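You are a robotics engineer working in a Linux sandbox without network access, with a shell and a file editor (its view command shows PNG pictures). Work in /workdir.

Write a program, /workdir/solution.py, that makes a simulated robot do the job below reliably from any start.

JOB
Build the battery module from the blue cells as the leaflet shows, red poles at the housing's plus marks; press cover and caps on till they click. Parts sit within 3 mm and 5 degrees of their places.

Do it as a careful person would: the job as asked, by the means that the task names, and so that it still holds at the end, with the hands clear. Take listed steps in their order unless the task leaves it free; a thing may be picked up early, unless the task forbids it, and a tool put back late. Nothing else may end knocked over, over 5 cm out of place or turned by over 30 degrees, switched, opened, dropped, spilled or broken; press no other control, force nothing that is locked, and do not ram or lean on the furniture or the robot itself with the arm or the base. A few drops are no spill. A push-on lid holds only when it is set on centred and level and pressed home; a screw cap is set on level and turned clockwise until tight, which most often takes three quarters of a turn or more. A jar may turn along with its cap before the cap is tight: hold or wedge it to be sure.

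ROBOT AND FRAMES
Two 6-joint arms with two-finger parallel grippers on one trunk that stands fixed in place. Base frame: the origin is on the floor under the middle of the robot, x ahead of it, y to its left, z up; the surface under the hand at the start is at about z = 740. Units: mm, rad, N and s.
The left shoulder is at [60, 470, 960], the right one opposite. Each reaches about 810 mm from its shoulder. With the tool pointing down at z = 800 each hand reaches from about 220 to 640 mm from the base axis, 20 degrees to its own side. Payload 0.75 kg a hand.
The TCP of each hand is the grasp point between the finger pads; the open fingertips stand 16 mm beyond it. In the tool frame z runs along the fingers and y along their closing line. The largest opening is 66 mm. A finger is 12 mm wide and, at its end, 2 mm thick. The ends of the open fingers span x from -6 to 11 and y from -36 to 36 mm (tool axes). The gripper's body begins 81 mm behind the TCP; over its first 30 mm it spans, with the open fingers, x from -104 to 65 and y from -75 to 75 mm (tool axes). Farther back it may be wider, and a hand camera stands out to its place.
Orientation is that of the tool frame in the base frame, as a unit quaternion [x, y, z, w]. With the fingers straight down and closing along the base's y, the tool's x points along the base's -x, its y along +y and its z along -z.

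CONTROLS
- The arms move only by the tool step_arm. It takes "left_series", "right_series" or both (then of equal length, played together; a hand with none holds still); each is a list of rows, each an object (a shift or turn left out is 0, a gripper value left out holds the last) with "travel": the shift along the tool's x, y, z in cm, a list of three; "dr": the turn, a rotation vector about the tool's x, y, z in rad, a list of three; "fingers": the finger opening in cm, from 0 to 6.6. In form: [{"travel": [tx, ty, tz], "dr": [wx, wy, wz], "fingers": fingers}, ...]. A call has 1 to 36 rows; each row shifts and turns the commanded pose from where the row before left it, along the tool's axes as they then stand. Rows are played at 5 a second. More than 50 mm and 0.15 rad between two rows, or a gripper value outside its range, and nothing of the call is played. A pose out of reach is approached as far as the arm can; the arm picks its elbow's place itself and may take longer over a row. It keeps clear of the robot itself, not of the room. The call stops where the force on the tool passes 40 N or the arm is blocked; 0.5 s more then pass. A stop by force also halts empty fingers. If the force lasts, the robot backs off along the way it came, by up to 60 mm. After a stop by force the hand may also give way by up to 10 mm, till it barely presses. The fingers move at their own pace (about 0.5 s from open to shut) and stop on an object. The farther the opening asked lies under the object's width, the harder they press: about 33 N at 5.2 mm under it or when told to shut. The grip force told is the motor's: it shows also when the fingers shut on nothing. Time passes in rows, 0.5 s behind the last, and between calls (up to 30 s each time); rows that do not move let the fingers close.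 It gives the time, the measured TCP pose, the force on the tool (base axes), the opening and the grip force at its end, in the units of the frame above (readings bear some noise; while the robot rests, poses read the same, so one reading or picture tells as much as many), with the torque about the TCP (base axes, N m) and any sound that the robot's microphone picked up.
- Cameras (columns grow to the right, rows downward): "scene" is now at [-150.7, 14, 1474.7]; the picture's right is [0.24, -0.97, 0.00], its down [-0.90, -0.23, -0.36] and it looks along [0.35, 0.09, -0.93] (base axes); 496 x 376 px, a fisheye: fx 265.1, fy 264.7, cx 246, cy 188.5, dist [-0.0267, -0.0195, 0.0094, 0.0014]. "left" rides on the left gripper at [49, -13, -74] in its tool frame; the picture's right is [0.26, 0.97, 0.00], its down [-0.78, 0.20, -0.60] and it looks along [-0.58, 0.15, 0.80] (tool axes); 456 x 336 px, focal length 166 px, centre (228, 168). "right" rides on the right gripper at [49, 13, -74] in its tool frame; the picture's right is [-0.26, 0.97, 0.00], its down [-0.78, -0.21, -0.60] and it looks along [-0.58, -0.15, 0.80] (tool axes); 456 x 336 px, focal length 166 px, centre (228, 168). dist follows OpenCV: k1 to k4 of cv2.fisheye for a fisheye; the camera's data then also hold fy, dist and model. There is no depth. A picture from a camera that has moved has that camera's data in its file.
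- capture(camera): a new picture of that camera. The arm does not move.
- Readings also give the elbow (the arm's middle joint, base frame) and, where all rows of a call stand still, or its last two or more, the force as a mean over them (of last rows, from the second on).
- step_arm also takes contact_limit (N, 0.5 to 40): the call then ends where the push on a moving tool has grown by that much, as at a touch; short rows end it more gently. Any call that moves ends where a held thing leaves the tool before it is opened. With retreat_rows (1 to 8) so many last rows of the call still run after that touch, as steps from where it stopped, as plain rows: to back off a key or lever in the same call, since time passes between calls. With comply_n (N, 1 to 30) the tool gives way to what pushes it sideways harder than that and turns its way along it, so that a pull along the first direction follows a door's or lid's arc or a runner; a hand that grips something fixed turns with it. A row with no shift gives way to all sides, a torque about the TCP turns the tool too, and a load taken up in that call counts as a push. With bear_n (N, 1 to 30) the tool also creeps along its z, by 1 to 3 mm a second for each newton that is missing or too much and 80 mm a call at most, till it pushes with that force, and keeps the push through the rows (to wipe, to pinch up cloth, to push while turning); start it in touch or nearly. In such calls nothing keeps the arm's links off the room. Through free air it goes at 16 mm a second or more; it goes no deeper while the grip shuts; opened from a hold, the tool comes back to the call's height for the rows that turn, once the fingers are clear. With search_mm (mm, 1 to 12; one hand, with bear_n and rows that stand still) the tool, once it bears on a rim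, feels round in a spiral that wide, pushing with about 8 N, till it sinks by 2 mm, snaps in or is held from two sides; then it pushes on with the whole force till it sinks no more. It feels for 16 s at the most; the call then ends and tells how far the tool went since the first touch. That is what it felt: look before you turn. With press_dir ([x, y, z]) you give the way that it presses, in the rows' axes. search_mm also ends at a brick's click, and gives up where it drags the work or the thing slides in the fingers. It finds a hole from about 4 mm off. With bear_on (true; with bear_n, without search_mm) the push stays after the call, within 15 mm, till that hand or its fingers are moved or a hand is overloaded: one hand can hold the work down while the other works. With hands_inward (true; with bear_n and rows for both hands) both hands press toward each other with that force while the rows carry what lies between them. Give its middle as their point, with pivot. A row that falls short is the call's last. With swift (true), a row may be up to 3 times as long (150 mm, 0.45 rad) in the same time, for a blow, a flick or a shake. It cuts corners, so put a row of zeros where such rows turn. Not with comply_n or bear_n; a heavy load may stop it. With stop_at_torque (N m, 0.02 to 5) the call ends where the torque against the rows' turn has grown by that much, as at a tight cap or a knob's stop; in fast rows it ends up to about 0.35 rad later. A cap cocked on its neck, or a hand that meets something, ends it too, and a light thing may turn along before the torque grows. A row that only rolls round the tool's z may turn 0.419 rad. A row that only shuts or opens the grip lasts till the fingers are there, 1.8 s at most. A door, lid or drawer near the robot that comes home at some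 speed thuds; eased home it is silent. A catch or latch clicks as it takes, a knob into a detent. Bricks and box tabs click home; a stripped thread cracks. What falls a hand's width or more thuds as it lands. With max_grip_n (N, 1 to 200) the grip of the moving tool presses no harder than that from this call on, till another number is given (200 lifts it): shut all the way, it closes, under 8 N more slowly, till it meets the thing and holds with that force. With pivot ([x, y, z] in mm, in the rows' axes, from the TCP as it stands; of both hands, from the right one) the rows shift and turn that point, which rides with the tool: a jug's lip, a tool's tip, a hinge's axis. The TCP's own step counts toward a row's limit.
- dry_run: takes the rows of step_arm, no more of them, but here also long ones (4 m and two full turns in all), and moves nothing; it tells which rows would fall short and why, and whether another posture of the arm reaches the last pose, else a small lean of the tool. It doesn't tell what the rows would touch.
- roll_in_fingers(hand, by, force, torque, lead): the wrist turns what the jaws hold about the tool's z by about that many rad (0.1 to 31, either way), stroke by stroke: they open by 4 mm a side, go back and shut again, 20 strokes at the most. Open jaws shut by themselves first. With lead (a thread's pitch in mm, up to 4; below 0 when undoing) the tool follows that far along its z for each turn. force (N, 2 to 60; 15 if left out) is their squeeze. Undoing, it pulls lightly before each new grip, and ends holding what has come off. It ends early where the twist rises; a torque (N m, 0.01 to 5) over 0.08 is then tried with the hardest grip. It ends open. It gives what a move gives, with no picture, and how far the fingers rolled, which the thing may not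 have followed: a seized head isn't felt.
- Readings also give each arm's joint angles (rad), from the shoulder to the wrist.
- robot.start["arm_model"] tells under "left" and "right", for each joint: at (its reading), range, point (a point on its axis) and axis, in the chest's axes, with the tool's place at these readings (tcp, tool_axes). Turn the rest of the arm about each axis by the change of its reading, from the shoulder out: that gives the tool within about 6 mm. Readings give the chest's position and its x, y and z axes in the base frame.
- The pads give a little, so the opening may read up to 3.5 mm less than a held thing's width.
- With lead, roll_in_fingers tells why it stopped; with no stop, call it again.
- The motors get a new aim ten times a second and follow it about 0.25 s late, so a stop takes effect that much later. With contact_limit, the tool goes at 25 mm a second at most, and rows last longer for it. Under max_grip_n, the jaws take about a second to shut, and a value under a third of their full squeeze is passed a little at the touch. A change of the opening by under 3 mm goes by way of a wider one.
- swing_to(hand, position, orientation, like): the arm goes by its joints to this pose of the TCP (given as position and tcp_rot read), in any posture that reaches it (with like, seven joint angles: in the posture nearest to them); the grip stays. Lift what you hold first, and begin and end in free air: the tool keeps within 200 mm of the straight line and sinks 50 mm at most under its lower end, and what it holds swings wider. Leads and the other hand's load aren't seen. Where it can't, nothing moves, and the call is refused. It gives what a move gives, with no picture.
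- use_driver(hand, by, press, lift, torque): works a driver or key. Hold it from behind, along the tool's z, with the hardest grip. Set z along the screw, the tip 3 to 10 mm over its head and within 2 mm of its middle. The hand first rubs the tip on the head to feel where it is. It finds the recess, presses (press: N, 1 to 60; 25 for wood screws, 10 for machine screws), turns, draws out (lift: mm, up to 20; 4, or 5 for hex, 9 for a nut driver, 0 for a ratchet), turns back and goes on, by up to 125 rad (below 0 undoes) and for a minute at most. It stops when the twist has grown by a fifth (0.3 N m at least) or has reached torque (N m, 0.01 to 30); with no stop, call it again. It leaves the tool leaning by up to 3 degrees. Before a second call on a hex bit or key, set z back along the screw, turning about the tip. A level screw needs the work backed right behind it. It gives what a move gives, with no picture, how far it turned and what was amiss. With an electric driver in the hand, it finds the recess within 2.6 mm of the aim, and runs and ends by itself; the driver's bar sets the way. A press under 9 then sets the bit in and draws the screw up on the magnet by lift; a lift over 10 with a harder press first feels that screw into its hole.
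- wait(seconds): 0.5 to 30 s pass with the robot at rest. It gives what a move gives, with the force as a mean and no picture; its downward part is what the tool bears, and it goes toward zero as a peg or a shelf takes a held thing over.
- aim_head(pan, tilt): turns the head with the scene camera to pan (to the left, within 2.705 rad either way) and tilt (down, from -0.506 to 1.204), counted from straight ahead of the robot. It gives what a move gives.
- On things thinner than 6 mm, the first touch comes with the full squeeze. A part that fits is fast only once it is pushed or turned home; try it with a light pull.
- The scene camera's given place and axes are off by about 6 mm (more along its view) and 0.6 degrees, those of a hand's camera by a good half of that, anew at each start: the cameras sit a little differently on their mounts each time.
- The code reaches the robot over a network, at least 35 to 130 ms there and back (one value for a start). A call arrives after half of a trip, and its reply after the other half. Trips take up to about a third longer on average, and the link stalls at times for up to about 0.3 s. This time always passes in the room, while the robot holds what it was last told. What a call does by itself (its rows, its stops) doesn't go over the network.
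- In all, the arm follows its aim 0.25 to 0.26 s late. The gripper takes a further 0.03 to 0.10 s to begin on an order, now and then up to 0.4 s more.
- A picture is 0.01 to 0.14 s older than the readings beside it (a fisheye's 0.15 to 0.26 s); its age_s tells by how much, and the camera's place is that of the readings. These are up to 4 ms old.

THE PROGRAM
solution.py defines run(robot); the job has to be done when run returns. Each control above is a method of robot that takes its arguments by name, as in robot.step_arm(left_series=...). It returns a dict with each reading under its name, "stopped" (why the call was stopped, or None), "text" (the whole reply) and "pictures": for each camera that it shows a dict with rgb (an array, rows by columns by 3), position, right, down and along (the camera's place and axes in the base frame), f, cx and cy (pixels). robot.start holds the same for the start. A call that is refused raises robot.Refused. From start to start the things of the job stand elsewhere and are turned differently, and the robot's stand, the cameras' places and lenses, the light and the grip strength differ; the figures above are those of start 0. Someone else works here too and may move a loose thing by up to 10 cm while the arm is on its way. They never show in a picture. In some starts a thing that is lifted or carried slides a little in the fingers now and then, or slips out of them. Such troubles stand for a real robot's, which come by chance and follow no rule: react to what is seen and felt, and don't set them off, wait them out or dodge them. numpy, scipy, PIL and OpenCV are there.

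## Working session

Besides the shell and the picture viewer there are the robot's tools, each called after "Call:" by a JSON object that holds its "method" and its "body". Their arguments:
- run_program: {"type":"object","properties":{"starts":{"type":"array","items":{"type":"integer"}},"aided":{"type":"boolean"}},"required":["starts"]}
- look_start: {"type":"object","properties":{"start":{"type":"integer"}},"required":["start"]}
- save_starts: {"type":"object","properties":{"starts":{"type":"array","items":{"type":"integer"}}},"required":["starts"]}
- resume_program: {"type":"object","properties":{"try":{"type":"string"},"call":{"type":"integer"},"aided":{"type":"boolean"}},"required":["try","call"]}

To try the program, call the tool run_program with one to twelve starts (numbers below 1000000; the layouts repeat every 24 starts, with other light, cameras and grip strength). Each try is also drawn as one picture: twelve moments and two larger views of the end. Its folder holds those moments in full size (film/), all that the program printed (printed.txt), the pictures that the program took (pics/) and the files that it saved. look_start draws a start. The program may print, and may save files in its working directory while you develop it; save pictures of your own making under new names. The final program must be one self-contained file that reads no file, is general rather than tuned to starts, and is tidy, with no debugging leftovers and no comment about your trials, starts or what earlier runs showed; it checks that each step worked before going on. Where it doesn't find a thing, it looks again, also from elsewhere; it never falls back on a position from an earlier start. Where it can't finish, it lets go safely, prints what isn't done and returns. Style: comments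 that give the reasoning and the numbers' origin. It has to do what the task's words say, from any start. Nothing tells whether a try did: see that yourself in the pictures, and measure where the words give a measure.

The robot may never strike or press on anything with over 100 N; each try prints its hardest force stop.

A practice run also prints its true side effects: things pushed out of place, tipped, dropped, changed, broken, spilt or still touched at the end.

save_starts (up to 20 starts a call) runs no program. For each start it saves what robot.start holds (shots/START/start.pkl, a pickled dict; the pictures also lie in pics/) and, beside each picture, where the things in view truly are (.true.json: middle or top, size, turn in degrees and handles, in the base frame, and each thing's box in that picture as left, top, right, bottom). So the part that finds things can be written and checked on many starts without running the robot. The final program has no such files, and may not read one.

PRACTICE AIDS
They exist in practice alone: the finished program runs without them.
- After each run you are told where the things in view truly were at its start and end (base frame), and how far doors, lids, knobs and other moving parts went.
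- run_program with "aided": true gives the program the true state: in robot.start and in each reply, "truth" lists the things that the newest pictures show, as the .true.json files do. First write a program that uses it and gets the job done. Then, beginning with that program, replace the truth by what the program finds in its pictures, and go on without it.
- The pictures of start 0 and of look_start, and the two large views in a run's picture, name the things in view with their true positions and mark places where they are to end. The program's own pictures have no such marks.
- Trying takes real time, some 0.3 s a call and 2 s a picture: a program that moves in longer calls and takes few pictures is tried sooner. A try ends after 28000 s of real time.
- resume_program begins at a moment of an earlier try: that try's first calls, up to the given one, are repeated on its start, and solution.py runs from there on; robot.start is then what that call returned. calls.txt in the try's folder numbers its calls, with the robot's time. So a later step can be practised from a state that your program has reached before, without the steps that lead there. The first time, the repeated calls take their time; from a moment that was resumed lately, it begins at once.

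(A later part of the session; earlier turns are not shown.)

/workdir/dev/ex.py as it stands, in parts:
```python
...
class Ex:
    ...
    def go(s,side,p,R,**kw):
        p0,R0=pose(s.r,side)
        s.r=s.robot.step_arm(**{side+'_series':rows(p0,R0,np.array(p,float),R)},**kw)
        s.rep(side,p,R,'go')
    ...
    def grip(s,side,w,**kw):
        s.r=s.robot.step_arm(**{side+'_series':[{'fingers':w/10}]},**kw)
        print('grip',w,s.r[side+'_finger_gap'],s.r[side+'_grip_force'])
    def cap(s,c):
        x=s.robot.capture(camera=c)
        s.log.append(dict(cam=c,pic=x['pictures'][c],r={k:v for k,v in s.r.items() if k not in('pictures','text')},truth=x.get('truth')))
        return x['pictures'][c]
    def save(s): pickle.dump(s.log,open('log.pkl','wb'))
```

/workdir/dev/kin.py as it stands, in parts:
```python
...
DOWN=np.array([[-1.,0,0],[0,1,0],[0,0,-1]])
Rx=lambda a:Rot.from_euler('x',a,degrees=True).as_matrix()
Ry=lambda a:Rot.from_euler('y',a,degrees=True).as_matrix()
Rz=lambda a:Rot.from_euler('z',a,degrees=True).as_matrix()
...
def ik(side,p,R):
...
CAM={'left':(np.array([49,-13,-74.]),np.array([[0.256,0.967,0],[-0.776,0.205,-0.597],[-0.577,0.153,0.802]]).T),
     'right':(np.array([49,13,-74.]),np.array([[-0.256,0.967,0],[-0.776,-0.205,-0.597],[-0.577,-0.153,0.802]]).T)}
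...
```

View /tmp/a.png

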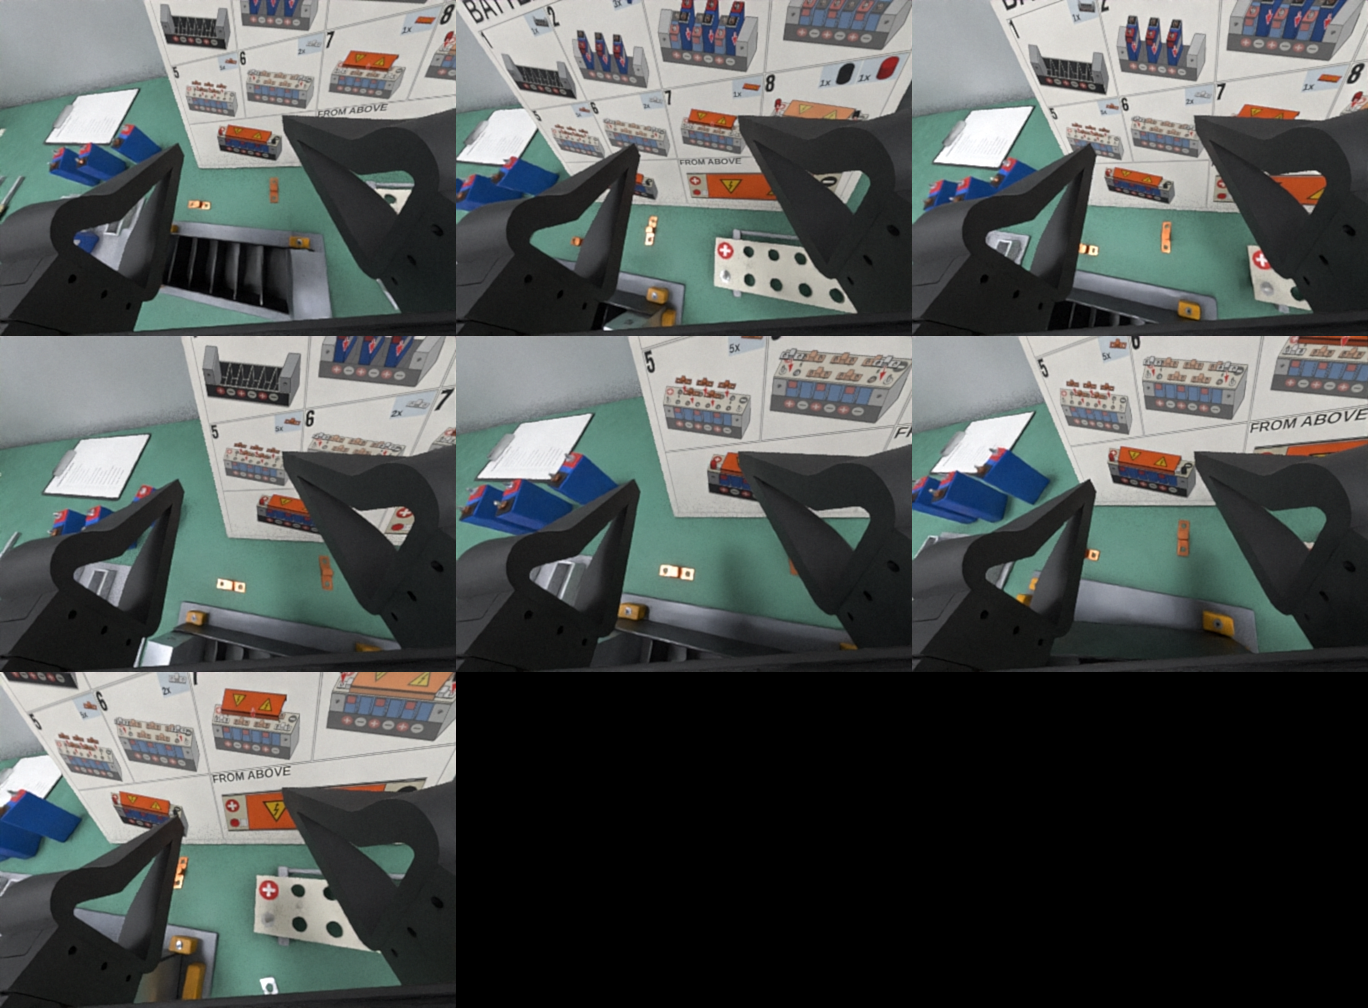

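```bash
cd /workdir; python3 -c "
import cv2,glob,numpy as np
d='runs/005_start11/pics/'
def c(n,x0,y0,x1,y1,k): return cv2.resize(cv2.imread(d+n+'_right.png')[y0:y1,x0:x1],None,fx=k,fy=k,interpolation=cv2.INTER_LANCZOS4)
a=c('013',176,0,456,110,5);b=c('008',106,0,456,110,4);e=c('006',176,0,456,130,5)
cv2.imwrite('/tmp/a.png',np.vstack([a,b]));
cv2.imwrite('/tmp/b.png',np.vstack([e,c('017',176,0,456,110,5)]))
"
```

```text
(no output)
```

View /tmp/a.png

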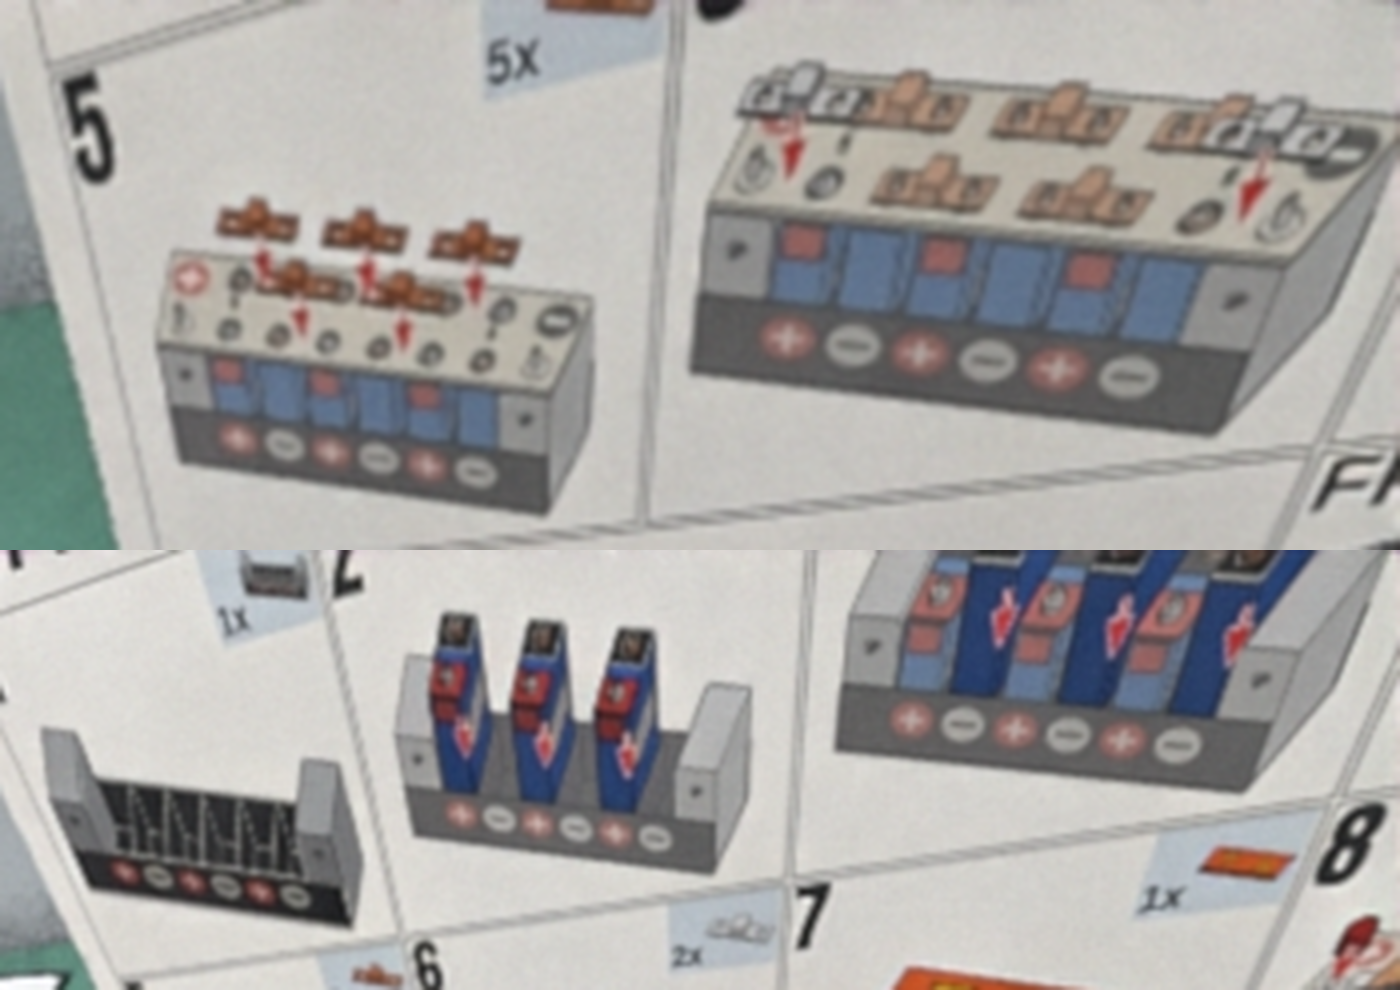

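View /tmp/b.png

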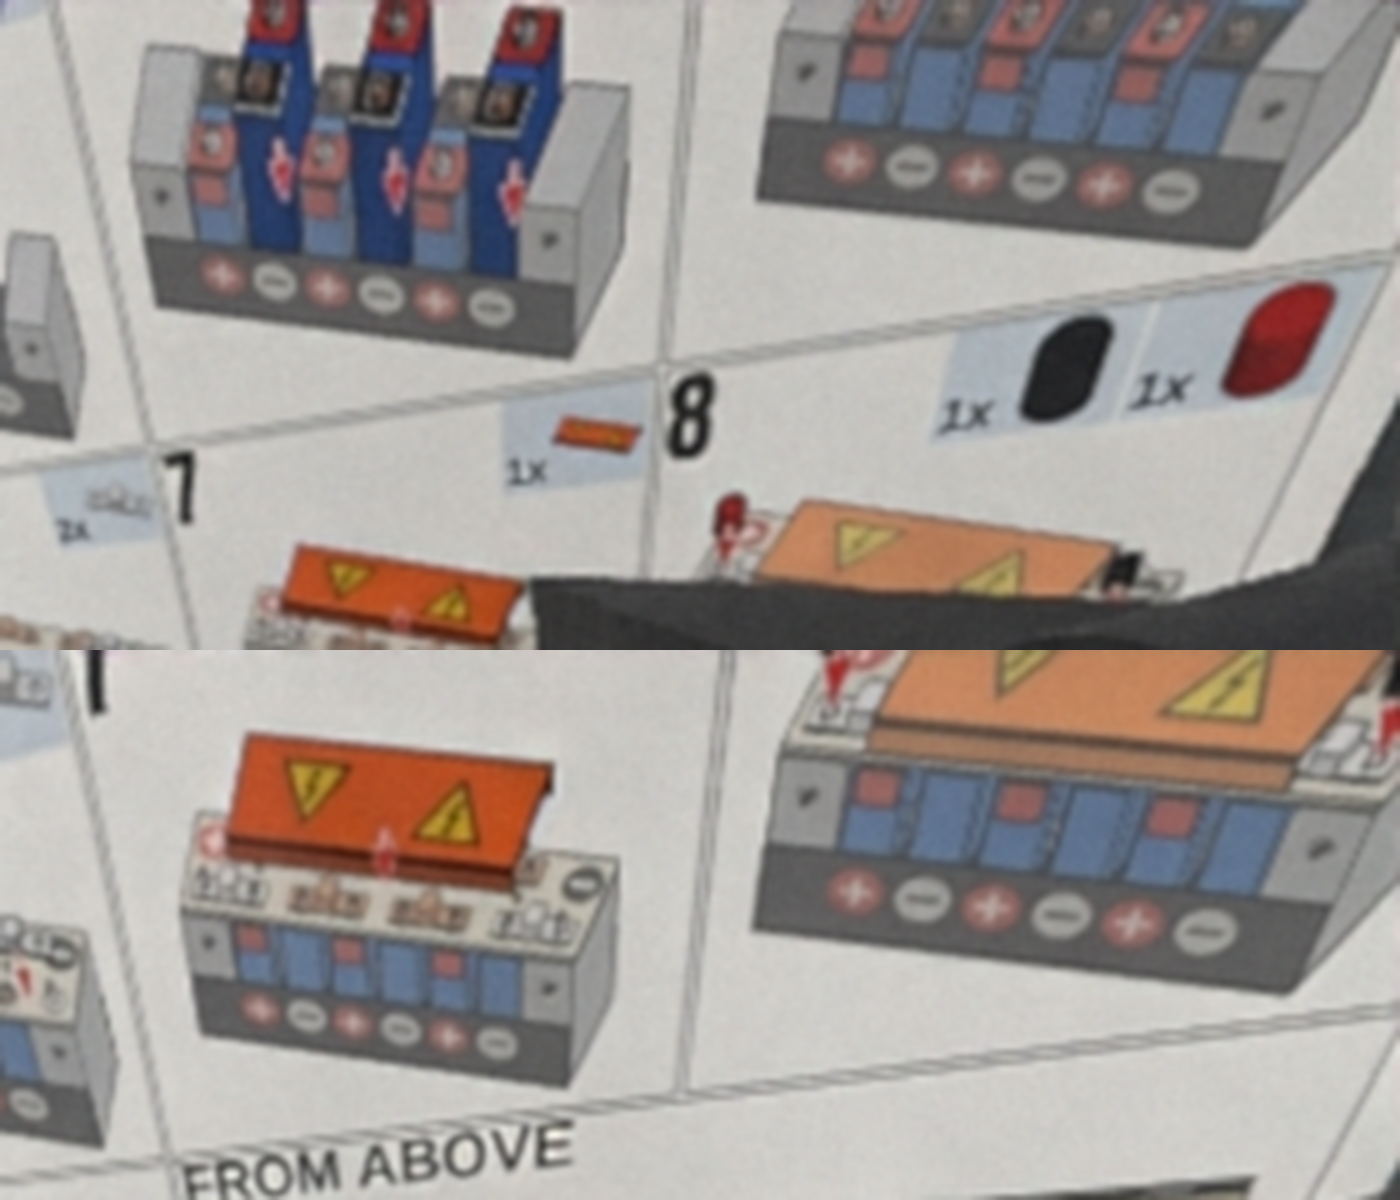

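```bash
cd /workdir
cat > solution.py <<'E'
import sys; sys.path.insert(0,'/workdir/dev')
from ex import *
def look(e,side,target,dist,yaw,tilt,lean=0):
    # aim a ray 15 deg off tool z (towards TCP) at the target
    R=Rz(yaw)@Ry(-tilt)@Rx(lean)@DOWN
    c=CAM[side][0]; d=np.array([-np.sin(.3),0,np.cos(.3)])
    p=np.array(target)-R@d*dist-R@c
    if not ik(side,p,R): print('no ik',target,p); return
    e.go(side,p,R); e.cap(side)
def run(robot):
    t0=time.time()
    e=Ex(robot)
    e.go('right',[300,-250,1000],DOWN)
    look(e,'left',[485,150,790],230,0,10)
    look(e,'left',[485,150,790],230,-45,10)
    look(e,'left',[485,150,790],210,-90,5)
    look(e,'left',[485,190,790],200,-90,5)
    look(e,'left',[485,150,790],230,0,35)
    look(e,'left',[485,150,790],230,45,0,20)
    e.go('left',[400,300,1000],DOWN)
    look(e,'left',[352,292,830],150,42,0)
    look(e,'left',[352,292,830],150,-48,0)
    look(e,'left',[395,455,830],140,0,0)
    look(e,'left',[395,455,830],140,-90,0)
    e.go('left',[350,300,1000],DOWN)
    look(e,'right',[328,35,745],125,33,10)
    look(e,'right',[339,-144,745],125,28,10)
    look(e,'right',[339,-144,745],125,-62,0)
    look(e,'right',[358,-79,745],125,40,20)
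    e.go('right',[350,-120,900],DOWN)
    look(e,'right',[464,-119,750],160,7,10)
    look(e,'right',[464,-119,750],160,80,10)
    look(e,'right',[581,-122,760],170,0,25)
    look(e,'right',[581,-180,760],150,45,25)
    look(e,'right',[581,-180,760],150,80,5)
    # the hands look at each other
    e.go('right',[330,-150,1000],DOWN)
    e.go('right',[330,-130,950],Rz(90)@Ry(-45)@DOWN)
    e.go('left',[330,70,950],DOWN)
    e.cap('right')
    for yaw in (-45,-90,-135):
        e.go('left',[330,70,950],Rz(yaw)@DOWN)
        e.cap('right')
    e.go('left',[330,70,950],Rz(-90)@DOWN)
    for w in (50,30,15,0):
        e.grip('left',w); e.cap('left')
    e.cap('right')
    e.save()
    print('real',t0,time.time()-t0)
E
```

```text
(no output)
```

Call:
{"method": "run_program", "body": {"starts": [3,27], "aided": true}}

```text
start 3: the program ran to its end; ended at 69 s after 60 calls; force stops 0; side effects: none; picture: runs/006_start3/film.png
truly, at the start (base frame, mm): blue cell middle [352.0, 292.0, 791.0], turned 132.0 degrees; blue cell middle [395.0, 455.0, 797.0], turned -90.0 degrees; blue cell middle [322.0, 602.0, 791.0], turned -141.0 degrees; blue cell middle [602.0, 336.0, 791.0], turned -34.0 degrees; blue cell middle [477.0, 423.0, 797.0], turned -63.0 degrees; blue cell middle [653.0, 535.0, 791.0], turned 112.0 degrees; busbar carrier middle [581.0, -122.0, 761.0], turned 83.0 degrees; copper strap middle [616.0, 152.0, 745.0], turned 92.0 degrees; copper strap middle [328.0, 35.0, 745.0], turned 33.0 degrees; copper strap middle [465.0, -300.0, 745.0], turned 136.0 degrees; copper strap middle [339.0, -144.0, 745.0], turned -62.0 degrees; copper strap middle [544.0, -116.0, 745.0], turned -81.0 degrees; silver strap middle [358.0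, -79.0, 745.0], turned -50.0 degrees; busbar cover middle [464.0, -119.0, 748.0], turned -83.0 degrees; black pole cap middle [607.0, 250.0, 750.0], turned 33.0 degrees; module housing middle [485.0, 150.0, 793.0], turned -90.0 degrees
truly, at the end (base frame, mm): blue cell middle [352.0, 292.0, 791.0], turned 132.0 degrees; blue cell middle [395.0, 455.0, 797.0], turned -90.0 degrees; blue cell middle [322.0, 602.0, 791.0], turned -141.0 degrees; blue cell middle [602.0, 336.0, 791.0], turned -34.0 degrees; blue cell middle [477.0, 423.0, 797.0], turned -63.0 degrees; blue cell middle [653.0, 535.0, 791.0], turned 112.0 degrees; busbar carrier middle [581.0, -122.0, 761.0], turned 83.0 degrees; copper strap middle [616.0, 152.0, 745.0], turned 92.0 degrees; copper strap middle [328.0, 35.0, 745.0], turned 33.0 degrees; copper strap middle [544.0, -116.0, 745.0], turned -81.0 degrees; silver strap middle [583.0, 78.0, 745.0], turned -112.0 degrees; busbar cover middle [464.0, -119.0, 748.0], turned -83.0 degrees; module housing middle [485.0, 150.0, 793.0], turned -90.0 degrees
4] None [-6.3, -12.7, 1.7] q [ 1.09  0.84  1.16 -0.11  1.    0.57] t 27.9
go right goal [ 348.63 -153.61  791.82] err [ 1.47  5.61 -5.52] [-0.13  0.25  0.71] None [5.4, 6.8, -4.6] q [ 0.86  0.48  1.88 -0.1   0.62  0.44] t 29.4
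go right goal [ 333.18 -160.75  790.42] err [-3.38 -3.45  0.28] [ 0.1  -0.06  0.56] None [1.4, 2.8, -4.8] q [0.85 0.48 1.86 0.   0.8  1.92] t 32.7
go right goal [363.14 -91.66 791.8 ] err [ 0.86 -1.24  5.7 ] [-0.1  -0.22 -0.63] None [-6.4, -6.8, 1.9] q [ 0.93  0.52  1.81 -0.18  0.48  0.39] t 36.0
go right goal [ 350 -120  900] err [ -0.7  -2.3 -11.6] [-0.46  0.46  0.92] None [0.2, 0.1, -5.2] q [0.88 0.43 1.55 0.   1.18 0.86] t 37.9
go right goal [ 453.67 -133.37  827.95] err [ 0.23 -1.03 12.25] [ 0.75  0.17 -1.18] None [-7.7, -7.8, 0.8] q [ 0.74  0.61  1.43 -0.11  0.96  0.7 ] t 39.1
go right goal [ 474.72 -133.08  827.95] err [ 0.18  3.68 -0.35] [ 0.15 -0.39  0.27] None [-10.3, -5.8, 1.3] q [ 0.64  0.7   1.31  0.14  1.   -0.83] t 41.8
go right goal [ 542.52 -135.    839.6 ] err [ 2.28 -4.   -1.4 ] [0.22 0.07 0.05] None [-9.5, -9.5, 1.4] q [ 0.69  0.74  1.25 -0.36  0.84  0.89] t 44.8
go right goal [ 572.48 -206.91  824.78] err [-4.48  3.91 -6.38] [-0.53  0.56 -0.26] None [-2.2, -1.2, -2.0] q [ 0.43  0.69  1.41  0.23  0.65 -0.5 ] t 46.7
go right goal [ 593.56 -183.62  829.44] err [ 4.24 -1.18  4.46] [ 0.37 -0.07 -0.32] None [-16.0, -7.9, 0.9] q [ 0.46  1.14  0.43  0.07  1.52 -0.93] t 48.4
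go right goal [ 330 -150 1000] err [-1.1 -0.2 -2.1] [-0.23 -0.92  0.92] None [7.2, 8.1, 1.3] q [ 0.88  0.21  1.51 -0.01  1.42  0.87] t 51.1
go right goal [ 330 -130  950] err [-1.3 -0.6  5.6] [ 0.41 -0.48 -0.11] None [-1.6, 0.2, 2.7] q [ 0.64  0.06  2.07  1.    0.74 -1.61] t 54.4
go left goal [330  70 950] err [ 0.9  2.5 -0.9] [ 0.46 -0.57 -0.34] None [-7.4, 11.5, -2.8] q [ 0.98  0.46  1.29 -0.01  1.39  0.97] t 56.3
go left goal [330  70 950] err [ 0.2 -1.2  1.6] [0.04 0.11 0.69] None [-8.1, 11.1, -3.3] q [0.98 0.47 1.27 0.   1.41 0.2 ] t 58.2
go left goal [330  70 950] err [ 1.2 -2.7  0.5] [-0.4  -0.24 -0.08] None [3.9, -6.5, 2.7] q [ 0.98  0.47  1.27  0.    1.39 -0.59] t 60.2
go left goal [330  70 950] err [-0.3  0.5 -2.2] [0.42 0.18 0.28] None [0.3, -0.4, -0.9] q [ 0.98  0.47  1.28 -0.    1.4  -1.37] t 62.2
go left goal [330  70 950] err [-0.6 -0.2 -2.5] [ 0.24  0.24 -1.13] None [4.0, -4.7, 0.5] q [ 0.98  0.47  1.28  0.    1.4  -0.61] t 64.1
grip 50 50.0 0.1
grip 30 30.0 0.0
grip 15 15.2 0.0
grip 0 0.0 24.3
real 1798046792.266593 82.57057881355286

start 27: the program ran to its end; ended at 65 s after 60 calls; force stops 0; side effects: none; picture: runs/006_start27/film.png
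truly, at the start (base frame, mm): blue cell middle [352.0, 292.0, 791.0], turned 132.0 degrees; blue cell middle [395.0, 455.0, 797.0], turned -90.0 degrees; blue cell middle [322.0, 602.0, 791.0], turned -141.0 degrees; blue cell middle [602.0, 337.0, 791.0], turned -34.0 degrees; blue cell middle [476.0, 423.0, 797.0], turned -63.0 degrees; blue cell middle [653.0, 535.0, 791.0], turned 112.0 degrees; busbar carrier middle [581.0, -122.0, 761.0], turned 83.0 degrees; copper strap middle [616.0, 152.0, 745.0], turned 92.0 degrees; copper strap middle [328.0, 36.0, 745.0], turned 33.0 degrees; copper strap middle [465.0, -300.0, 745.0], turned 136.0 degrees; copper strap middle [339.0, -144.0, 745.0], turned -62.0 degrees; copper strap middle [544.0, -116.0, 745.0], turned -81.0 degrees; silver strap middle [358.0, -79.0, 745.0], turned -50.0 degrees; silver strap middle [583.0, 79.0, 745.0], turned -112.0 degrees; busbar cover middle [464.0, -118.0, 748.0], turned -83.0 degrees; black pole cap middle [607.0, 250.0, 750.0], turned 33.0 degrees
truly, at the end (base frame, mm): blue cell middle [352.0, 292.0, 791.0], turned 132.0 degrees; blue cell middle [395.0, 455.0, 797.0], turned -90.0 degrees; blue cell middle [322.0, 602.0, 791.0], turned -141.0 degrees; blue cell middle [602.0, 337.0, 791.0], turned -34.0 degrees; blue cell middle [476.0, 423.0, 797.0], turned -63.0 degrees; blue cell middle [653.0, 535.0, 791.0], turned 112.0 degrees; busbar carrier middle [581.0, -122.0, 761.0], turned 83.0 degrees; copper strap middle [616.0, 152.0, 745.0], turned 92.0 degrees; copper strap middle [328.0, 36.0, 745.0], turned 33.0 degrees; copper strap middle [544.0, -116.0, 745.0], turned -81.0 degrees; silver strap middle [583.0, 79.0, 745.0], turned -112.0 degrees; busbar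 cover middle [464.0, -118.0, 748.0], turned -83.0 degrees; module housing middle [485.0, 150.0, 793.0], turned -90.0 degrees
 -12.2, 0.9] q [ 1.09  0.84  1.17 -0.11  0.99  0.57] t 26.9
go right goal [ 348.63 -153.61  791.82] err [ 2.37  6.91 -5.82] [-0.15  0.38  0.47] None [6.3, 7.6, -5.3] q [ 0.86  0.49  1.88 -0.1   0.62  0.44] t 28.3
go right goal [ 333.18 -160.75  790.42] err [-3.08 -3.05 -0.32] [-0.06 -0.1   0.98] None [1.0, 1.0, -4.8] q [0.85 0.48 1.85 0.   0.81 1.91] t 31.3
go right goal [363.14 -91.66 791.8 ] err [ 0.96 -0.14  8.1 ] [ 0.47 -0.24 -1.03] None [-5.8, -6.1, 2.8] q [ 0.93  0.51  1.81 -0.18  0.48  0.39] t 34.5
go right goal [ 350 -120  900] err [ -1.   -1.6 -12.4] [-0.57  0.34  0.8 ] None [-0.1, -0.3, -5.2] q [ 0.88  0.43  1.55 -0.    1.17  0.87] t 36.3
go right goal [ 453.67 -133.37  827.95] err [ 1.43  0.27 11.95] [ 0.76 -0.18 -1.07] None [-9.6, -8.0, 0.8] q [ 0.74  0.61  1.43 -0.12  0.96  0.7 ] t 37.5
go right goal [ 474.72 -133.08  827.95] err [-0.62  2.78 -0.55] [0.1  0.02 0.39] None [-11.1, -7.3, 1.8] q [ 0.64  0.7   1.31  0.14  1.01 -0.83] t 40.1
go right goal [ 542.52 -135.    839.6 ] err [ 2.08 -3.9  -0.5 ] [-0.14  0.18  0.09] None [-10.7, -9.7, 2.8] q [ 0.69  0.74  1.25 -0.36  0.85  0.89] t 42.9
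go right goal [ 572.48 -206.91  824.78] err [-1.68  3.91 -6.28] [ 0.    0.15 -0.2 ] None [-3.6, -0.7, -0.8] q [ 0.43  0.7   1.41  0.25  0.64 -0.52] t 44.7
go right goal [ 593.56 -183.62  829.44] err [ 2.14 -1.08  5.86] [ 0.38  0.09 -0.31] None [-17.4, -8.9, 0.5] q [ 0.46  1.12  0.46  0.08  1.51 -0.93] t 46.5
go right goal [ 330 -150 1000] err [-0.3  1.2 -6.6] [-0.46 -0.8   0.92] None [6.6, 9.0, 1.4] q [ 0.88  0.22  1.51 -0.02  1.41  0.87] t 49.1
go right goal [ 330 -130  950] err [-1.5 -0.1  9.4] [ 0.41 -0.87 -0.45] None [0.3, 1.2, 3.7] q [ 0.64  0.05  2.07  0.99  0.74 -1.6 ] t 52.2
go left goal [330  70 950] err [-0.5  2.   1.5] [ 0.46 -0.46 -0.34] None [-7.1, 11.3, -3.2] q [ 0.98  0.46  1.29 -0.01  1.4   0.98] t 54.0
go left goal [330  70 950] err [-1.1 -1.5  0.5] [-0.02  0.26  0.33] None [-8.7, 11.9, -3.0] q [0.98 0.46 1.28 0.01 1.4  0.2 ] t 55.8
go left goal [330  70 950] err [ 1.2 -2.4  0.5] [-0.41 -0.41  0.16] None [2.1, -4.9, 2.2] q [ 0.98  0.46  1.28 -0.    1.39 -0.59] t 57.6
go left goal [330  70 950] err [ 0.7 -0.1  0.4] [ 0.15 -0.06  0.43] None [0.4, -2.6, 1.8] q [ 0.98  0.46  1.28 -0.    1.4  -1.37] t 59.4
go left goal [330  70 950] err [-0.1 -0.4  0.1] [-0.    0.16 -1.46] None [0.6, -1.0, 2.4] q [ 0.98  0.47  1.28  0.    1.4  -0.62] t 61.2
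grip 50 50.1 0.0
grip 30 30.0 0.0
grip 15 15.0 0.1
grip 0 0.0 19.9
real 1798046792.3299272 76.64032983779907
```

```bash
cd /workdir; cat > dev/mont.py <<'E'
import sys,cv2,pickle,numpy as np
def mont(ims,cols,out='/tmp/a.png',k=1,labels=None):
    ims=[cv2.resize(i,None,fx=k,fy=k,interpolation=cv2.INTER_CUBIC) if k!=1 else i.copy() for i in ims]
    h=max(i.shape[0] for i in ims);w=max(i.shape[1] for i in ims)
    ims=[np.pad(i,((0,h-i.shape[0]),(0,w-i.shape[1]),(0,0))) for i in ims]
    if labels is not None:
        for i,l in zip(ims,labels): cv2.putText(i,str(l),(4,16),0,0.55,(255,255,0),2)
    while len(ims)%cols: ims.append(ims[0]*0)
    cv2.imwrite(out,np.vstack([np.hstack(ims[i:i+cols]) for i in range(0,len(ims),cols)])[:,:,::-1])
if __name__=='__main__':
    L=pickle.load(open(sys.argv[1]+'/log.pkl','rb'))
    idx=eval(sys.argv[2]);cols=int(sys.argv[3]);k=float(sys.argv[4])
    mont([np.ascontiguousarray(L[i]['pic']['rgb']) for i in idx],cols,sys.argv[5] if len(sys.argv)>5 else '/tmp/a.png',k,list(idx))
    print(len(L))
E
python3 dev/mont.py runs/006_start3 "range(6)" 2 1.6; python3 dev/mont.py runs/006_start3 "range(6,12)" 2 1.6 /tmp/b.png; grep -c "no ik" runs/006_start3/printed.txt
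```

```text
27
27
1
```

View /tmp/a.png

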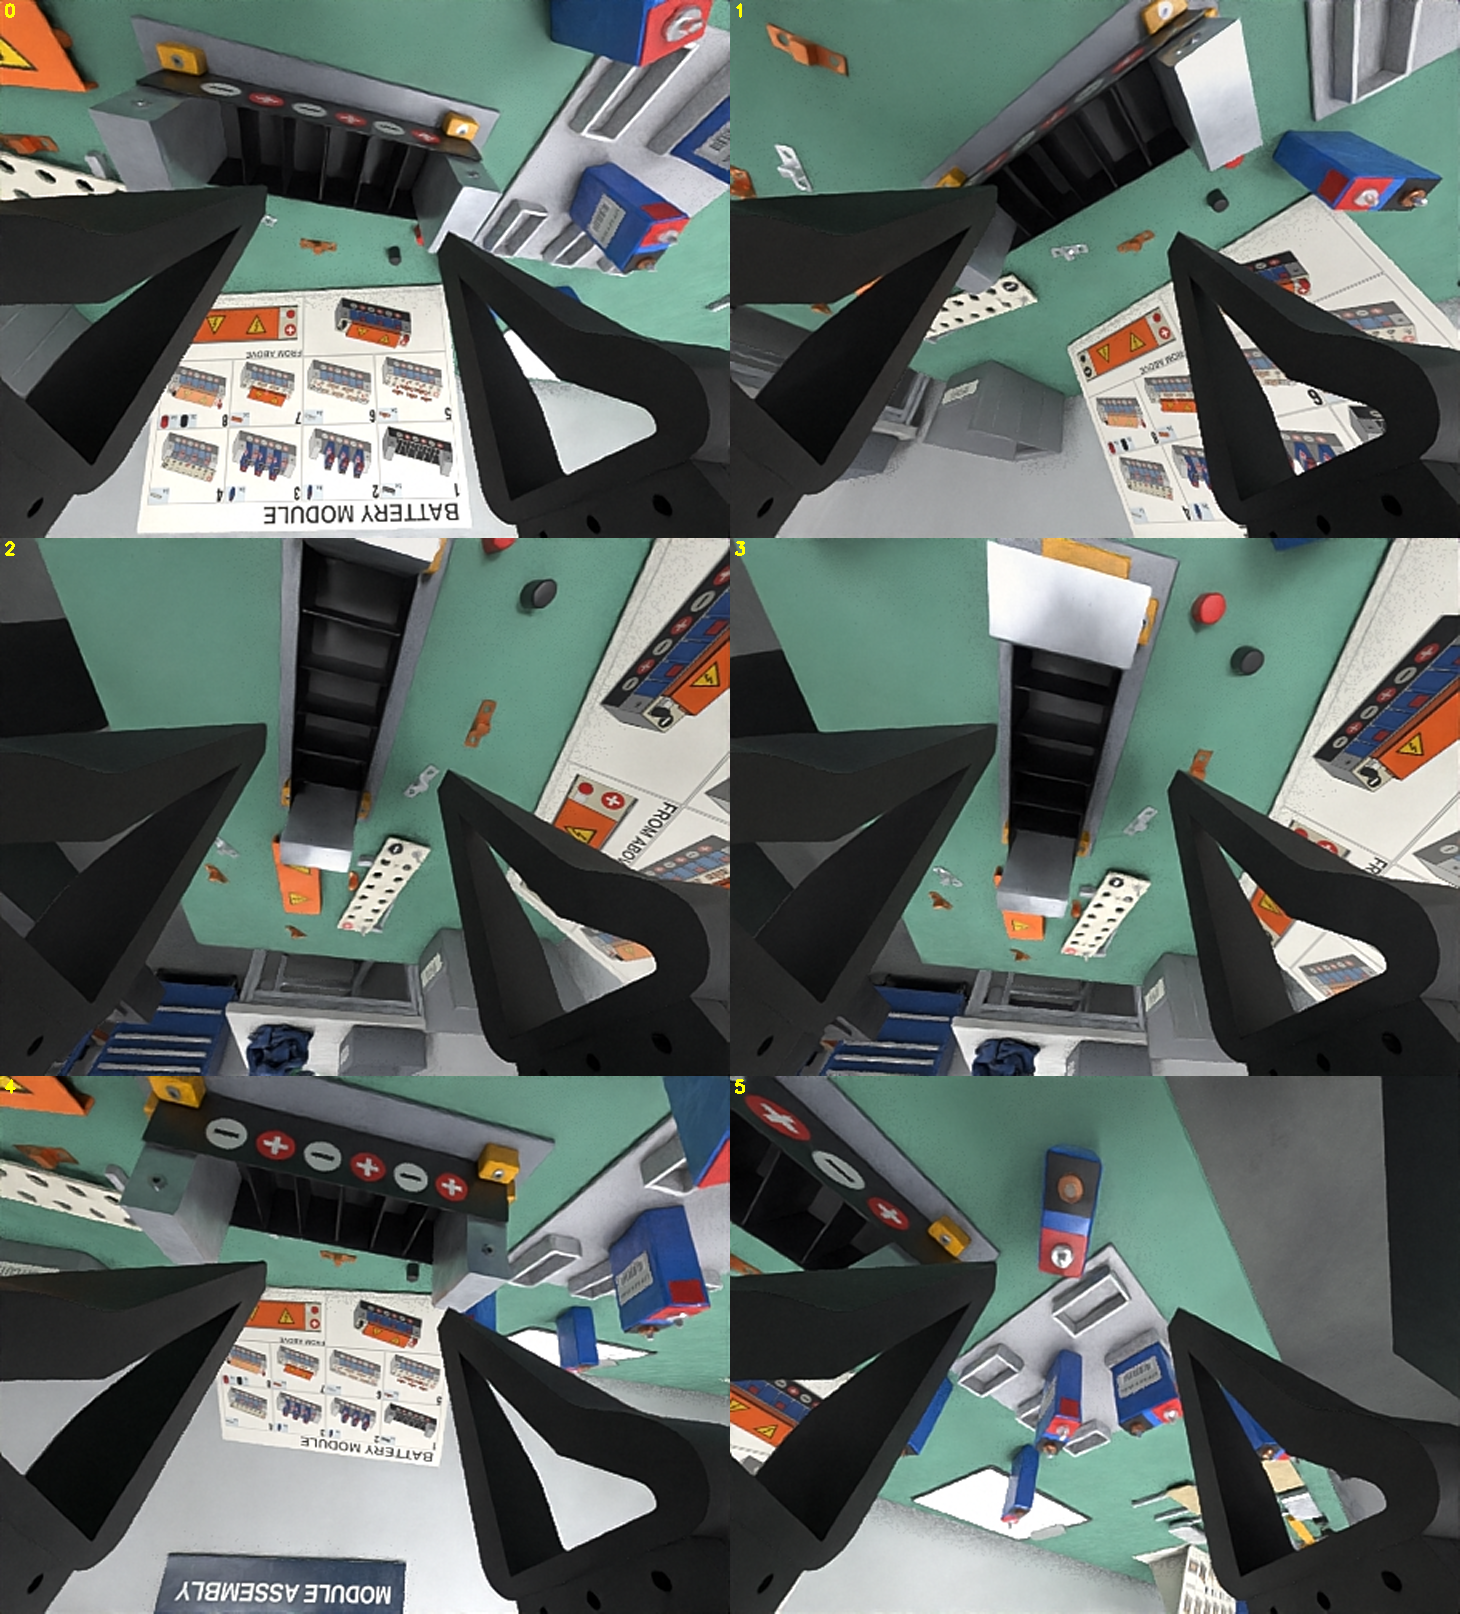

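View /tmp/b.png

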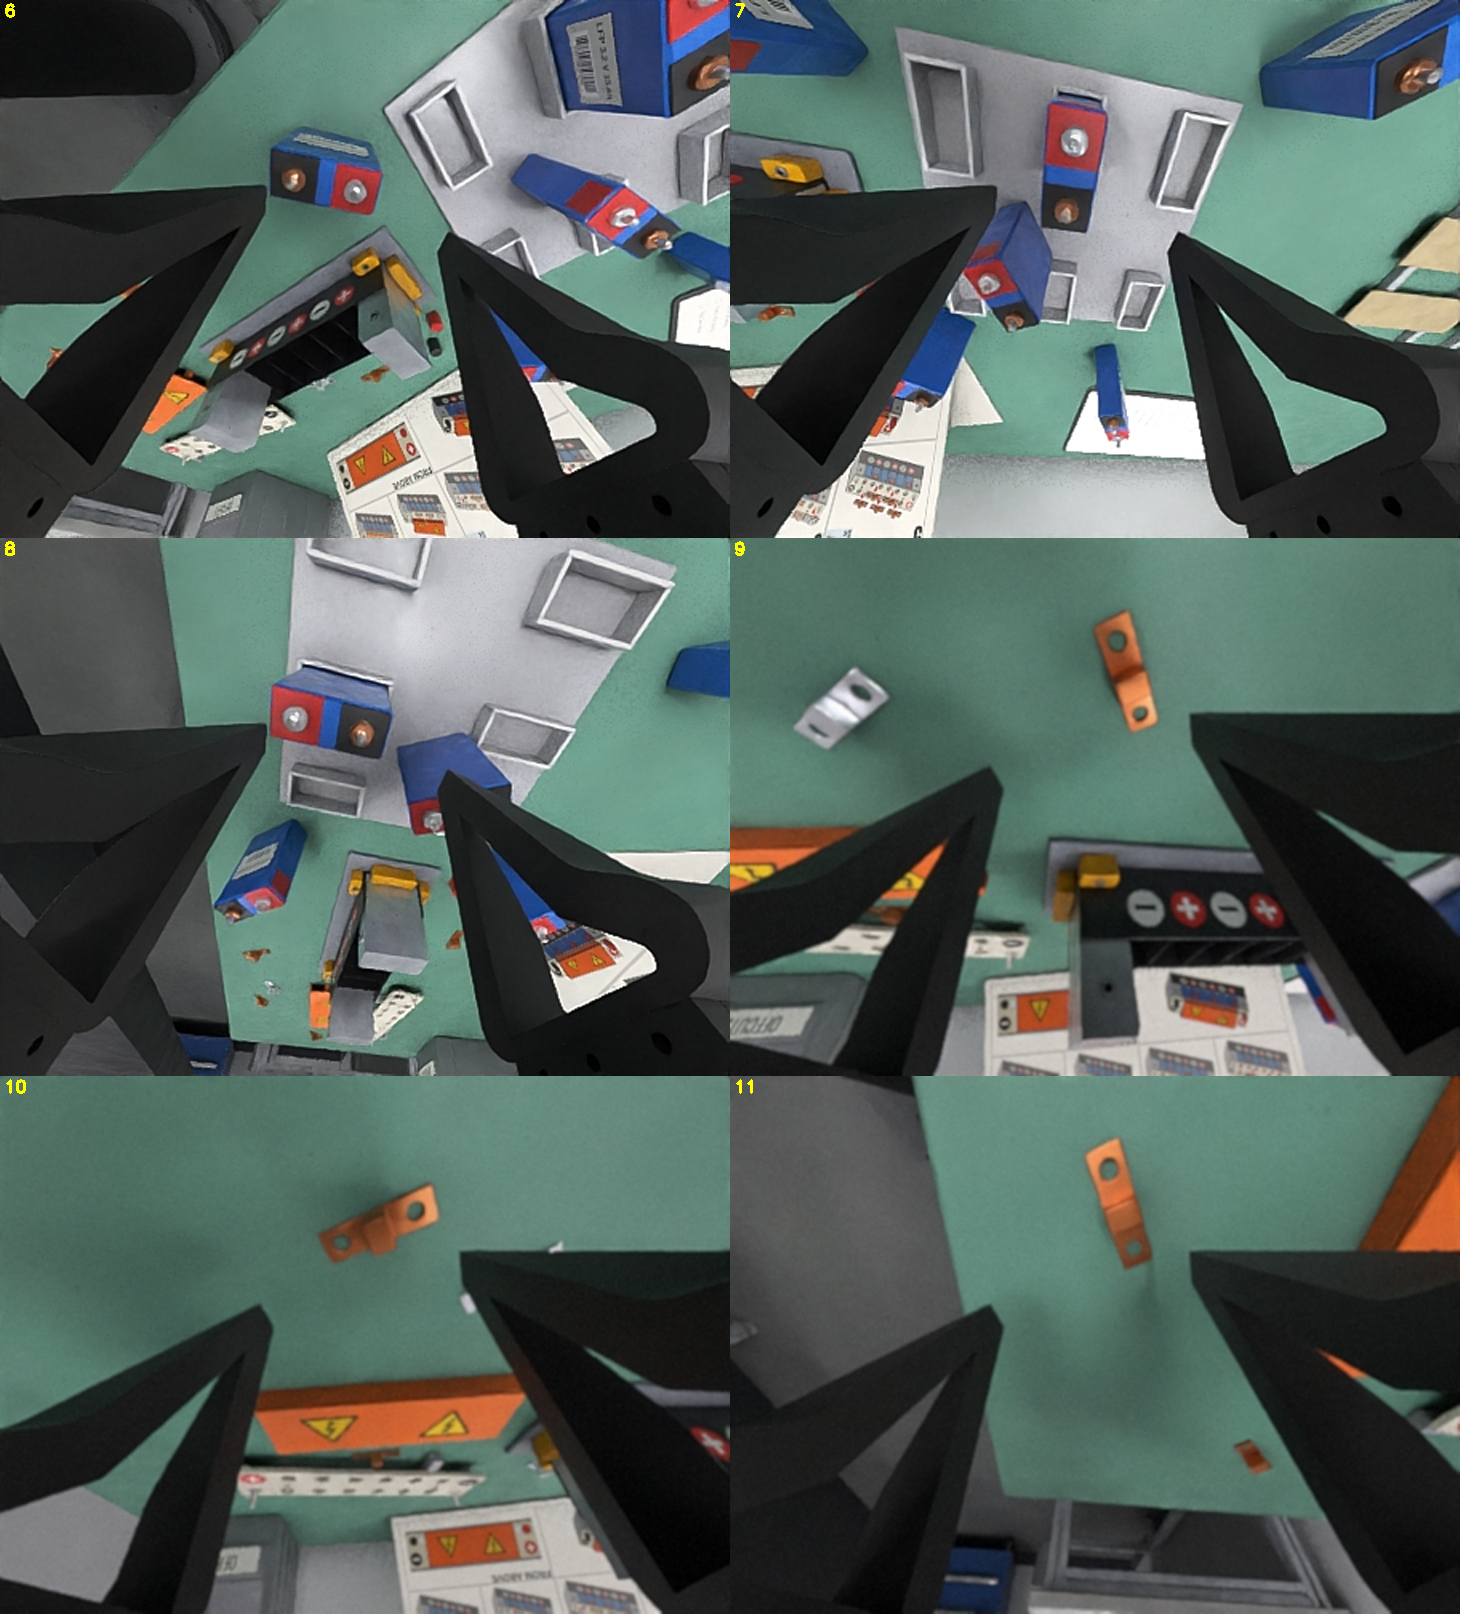

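```bash
cd /workdir; python3 dev/mont.py runs/006_start3 "range(12,18)" 2 1.6; python3 dev/mont.py runs/006_start3 "[18,19,20,21,22,23,24,25,26]" 3 1.1 /tmp/b.png
```

```text
27
27
```

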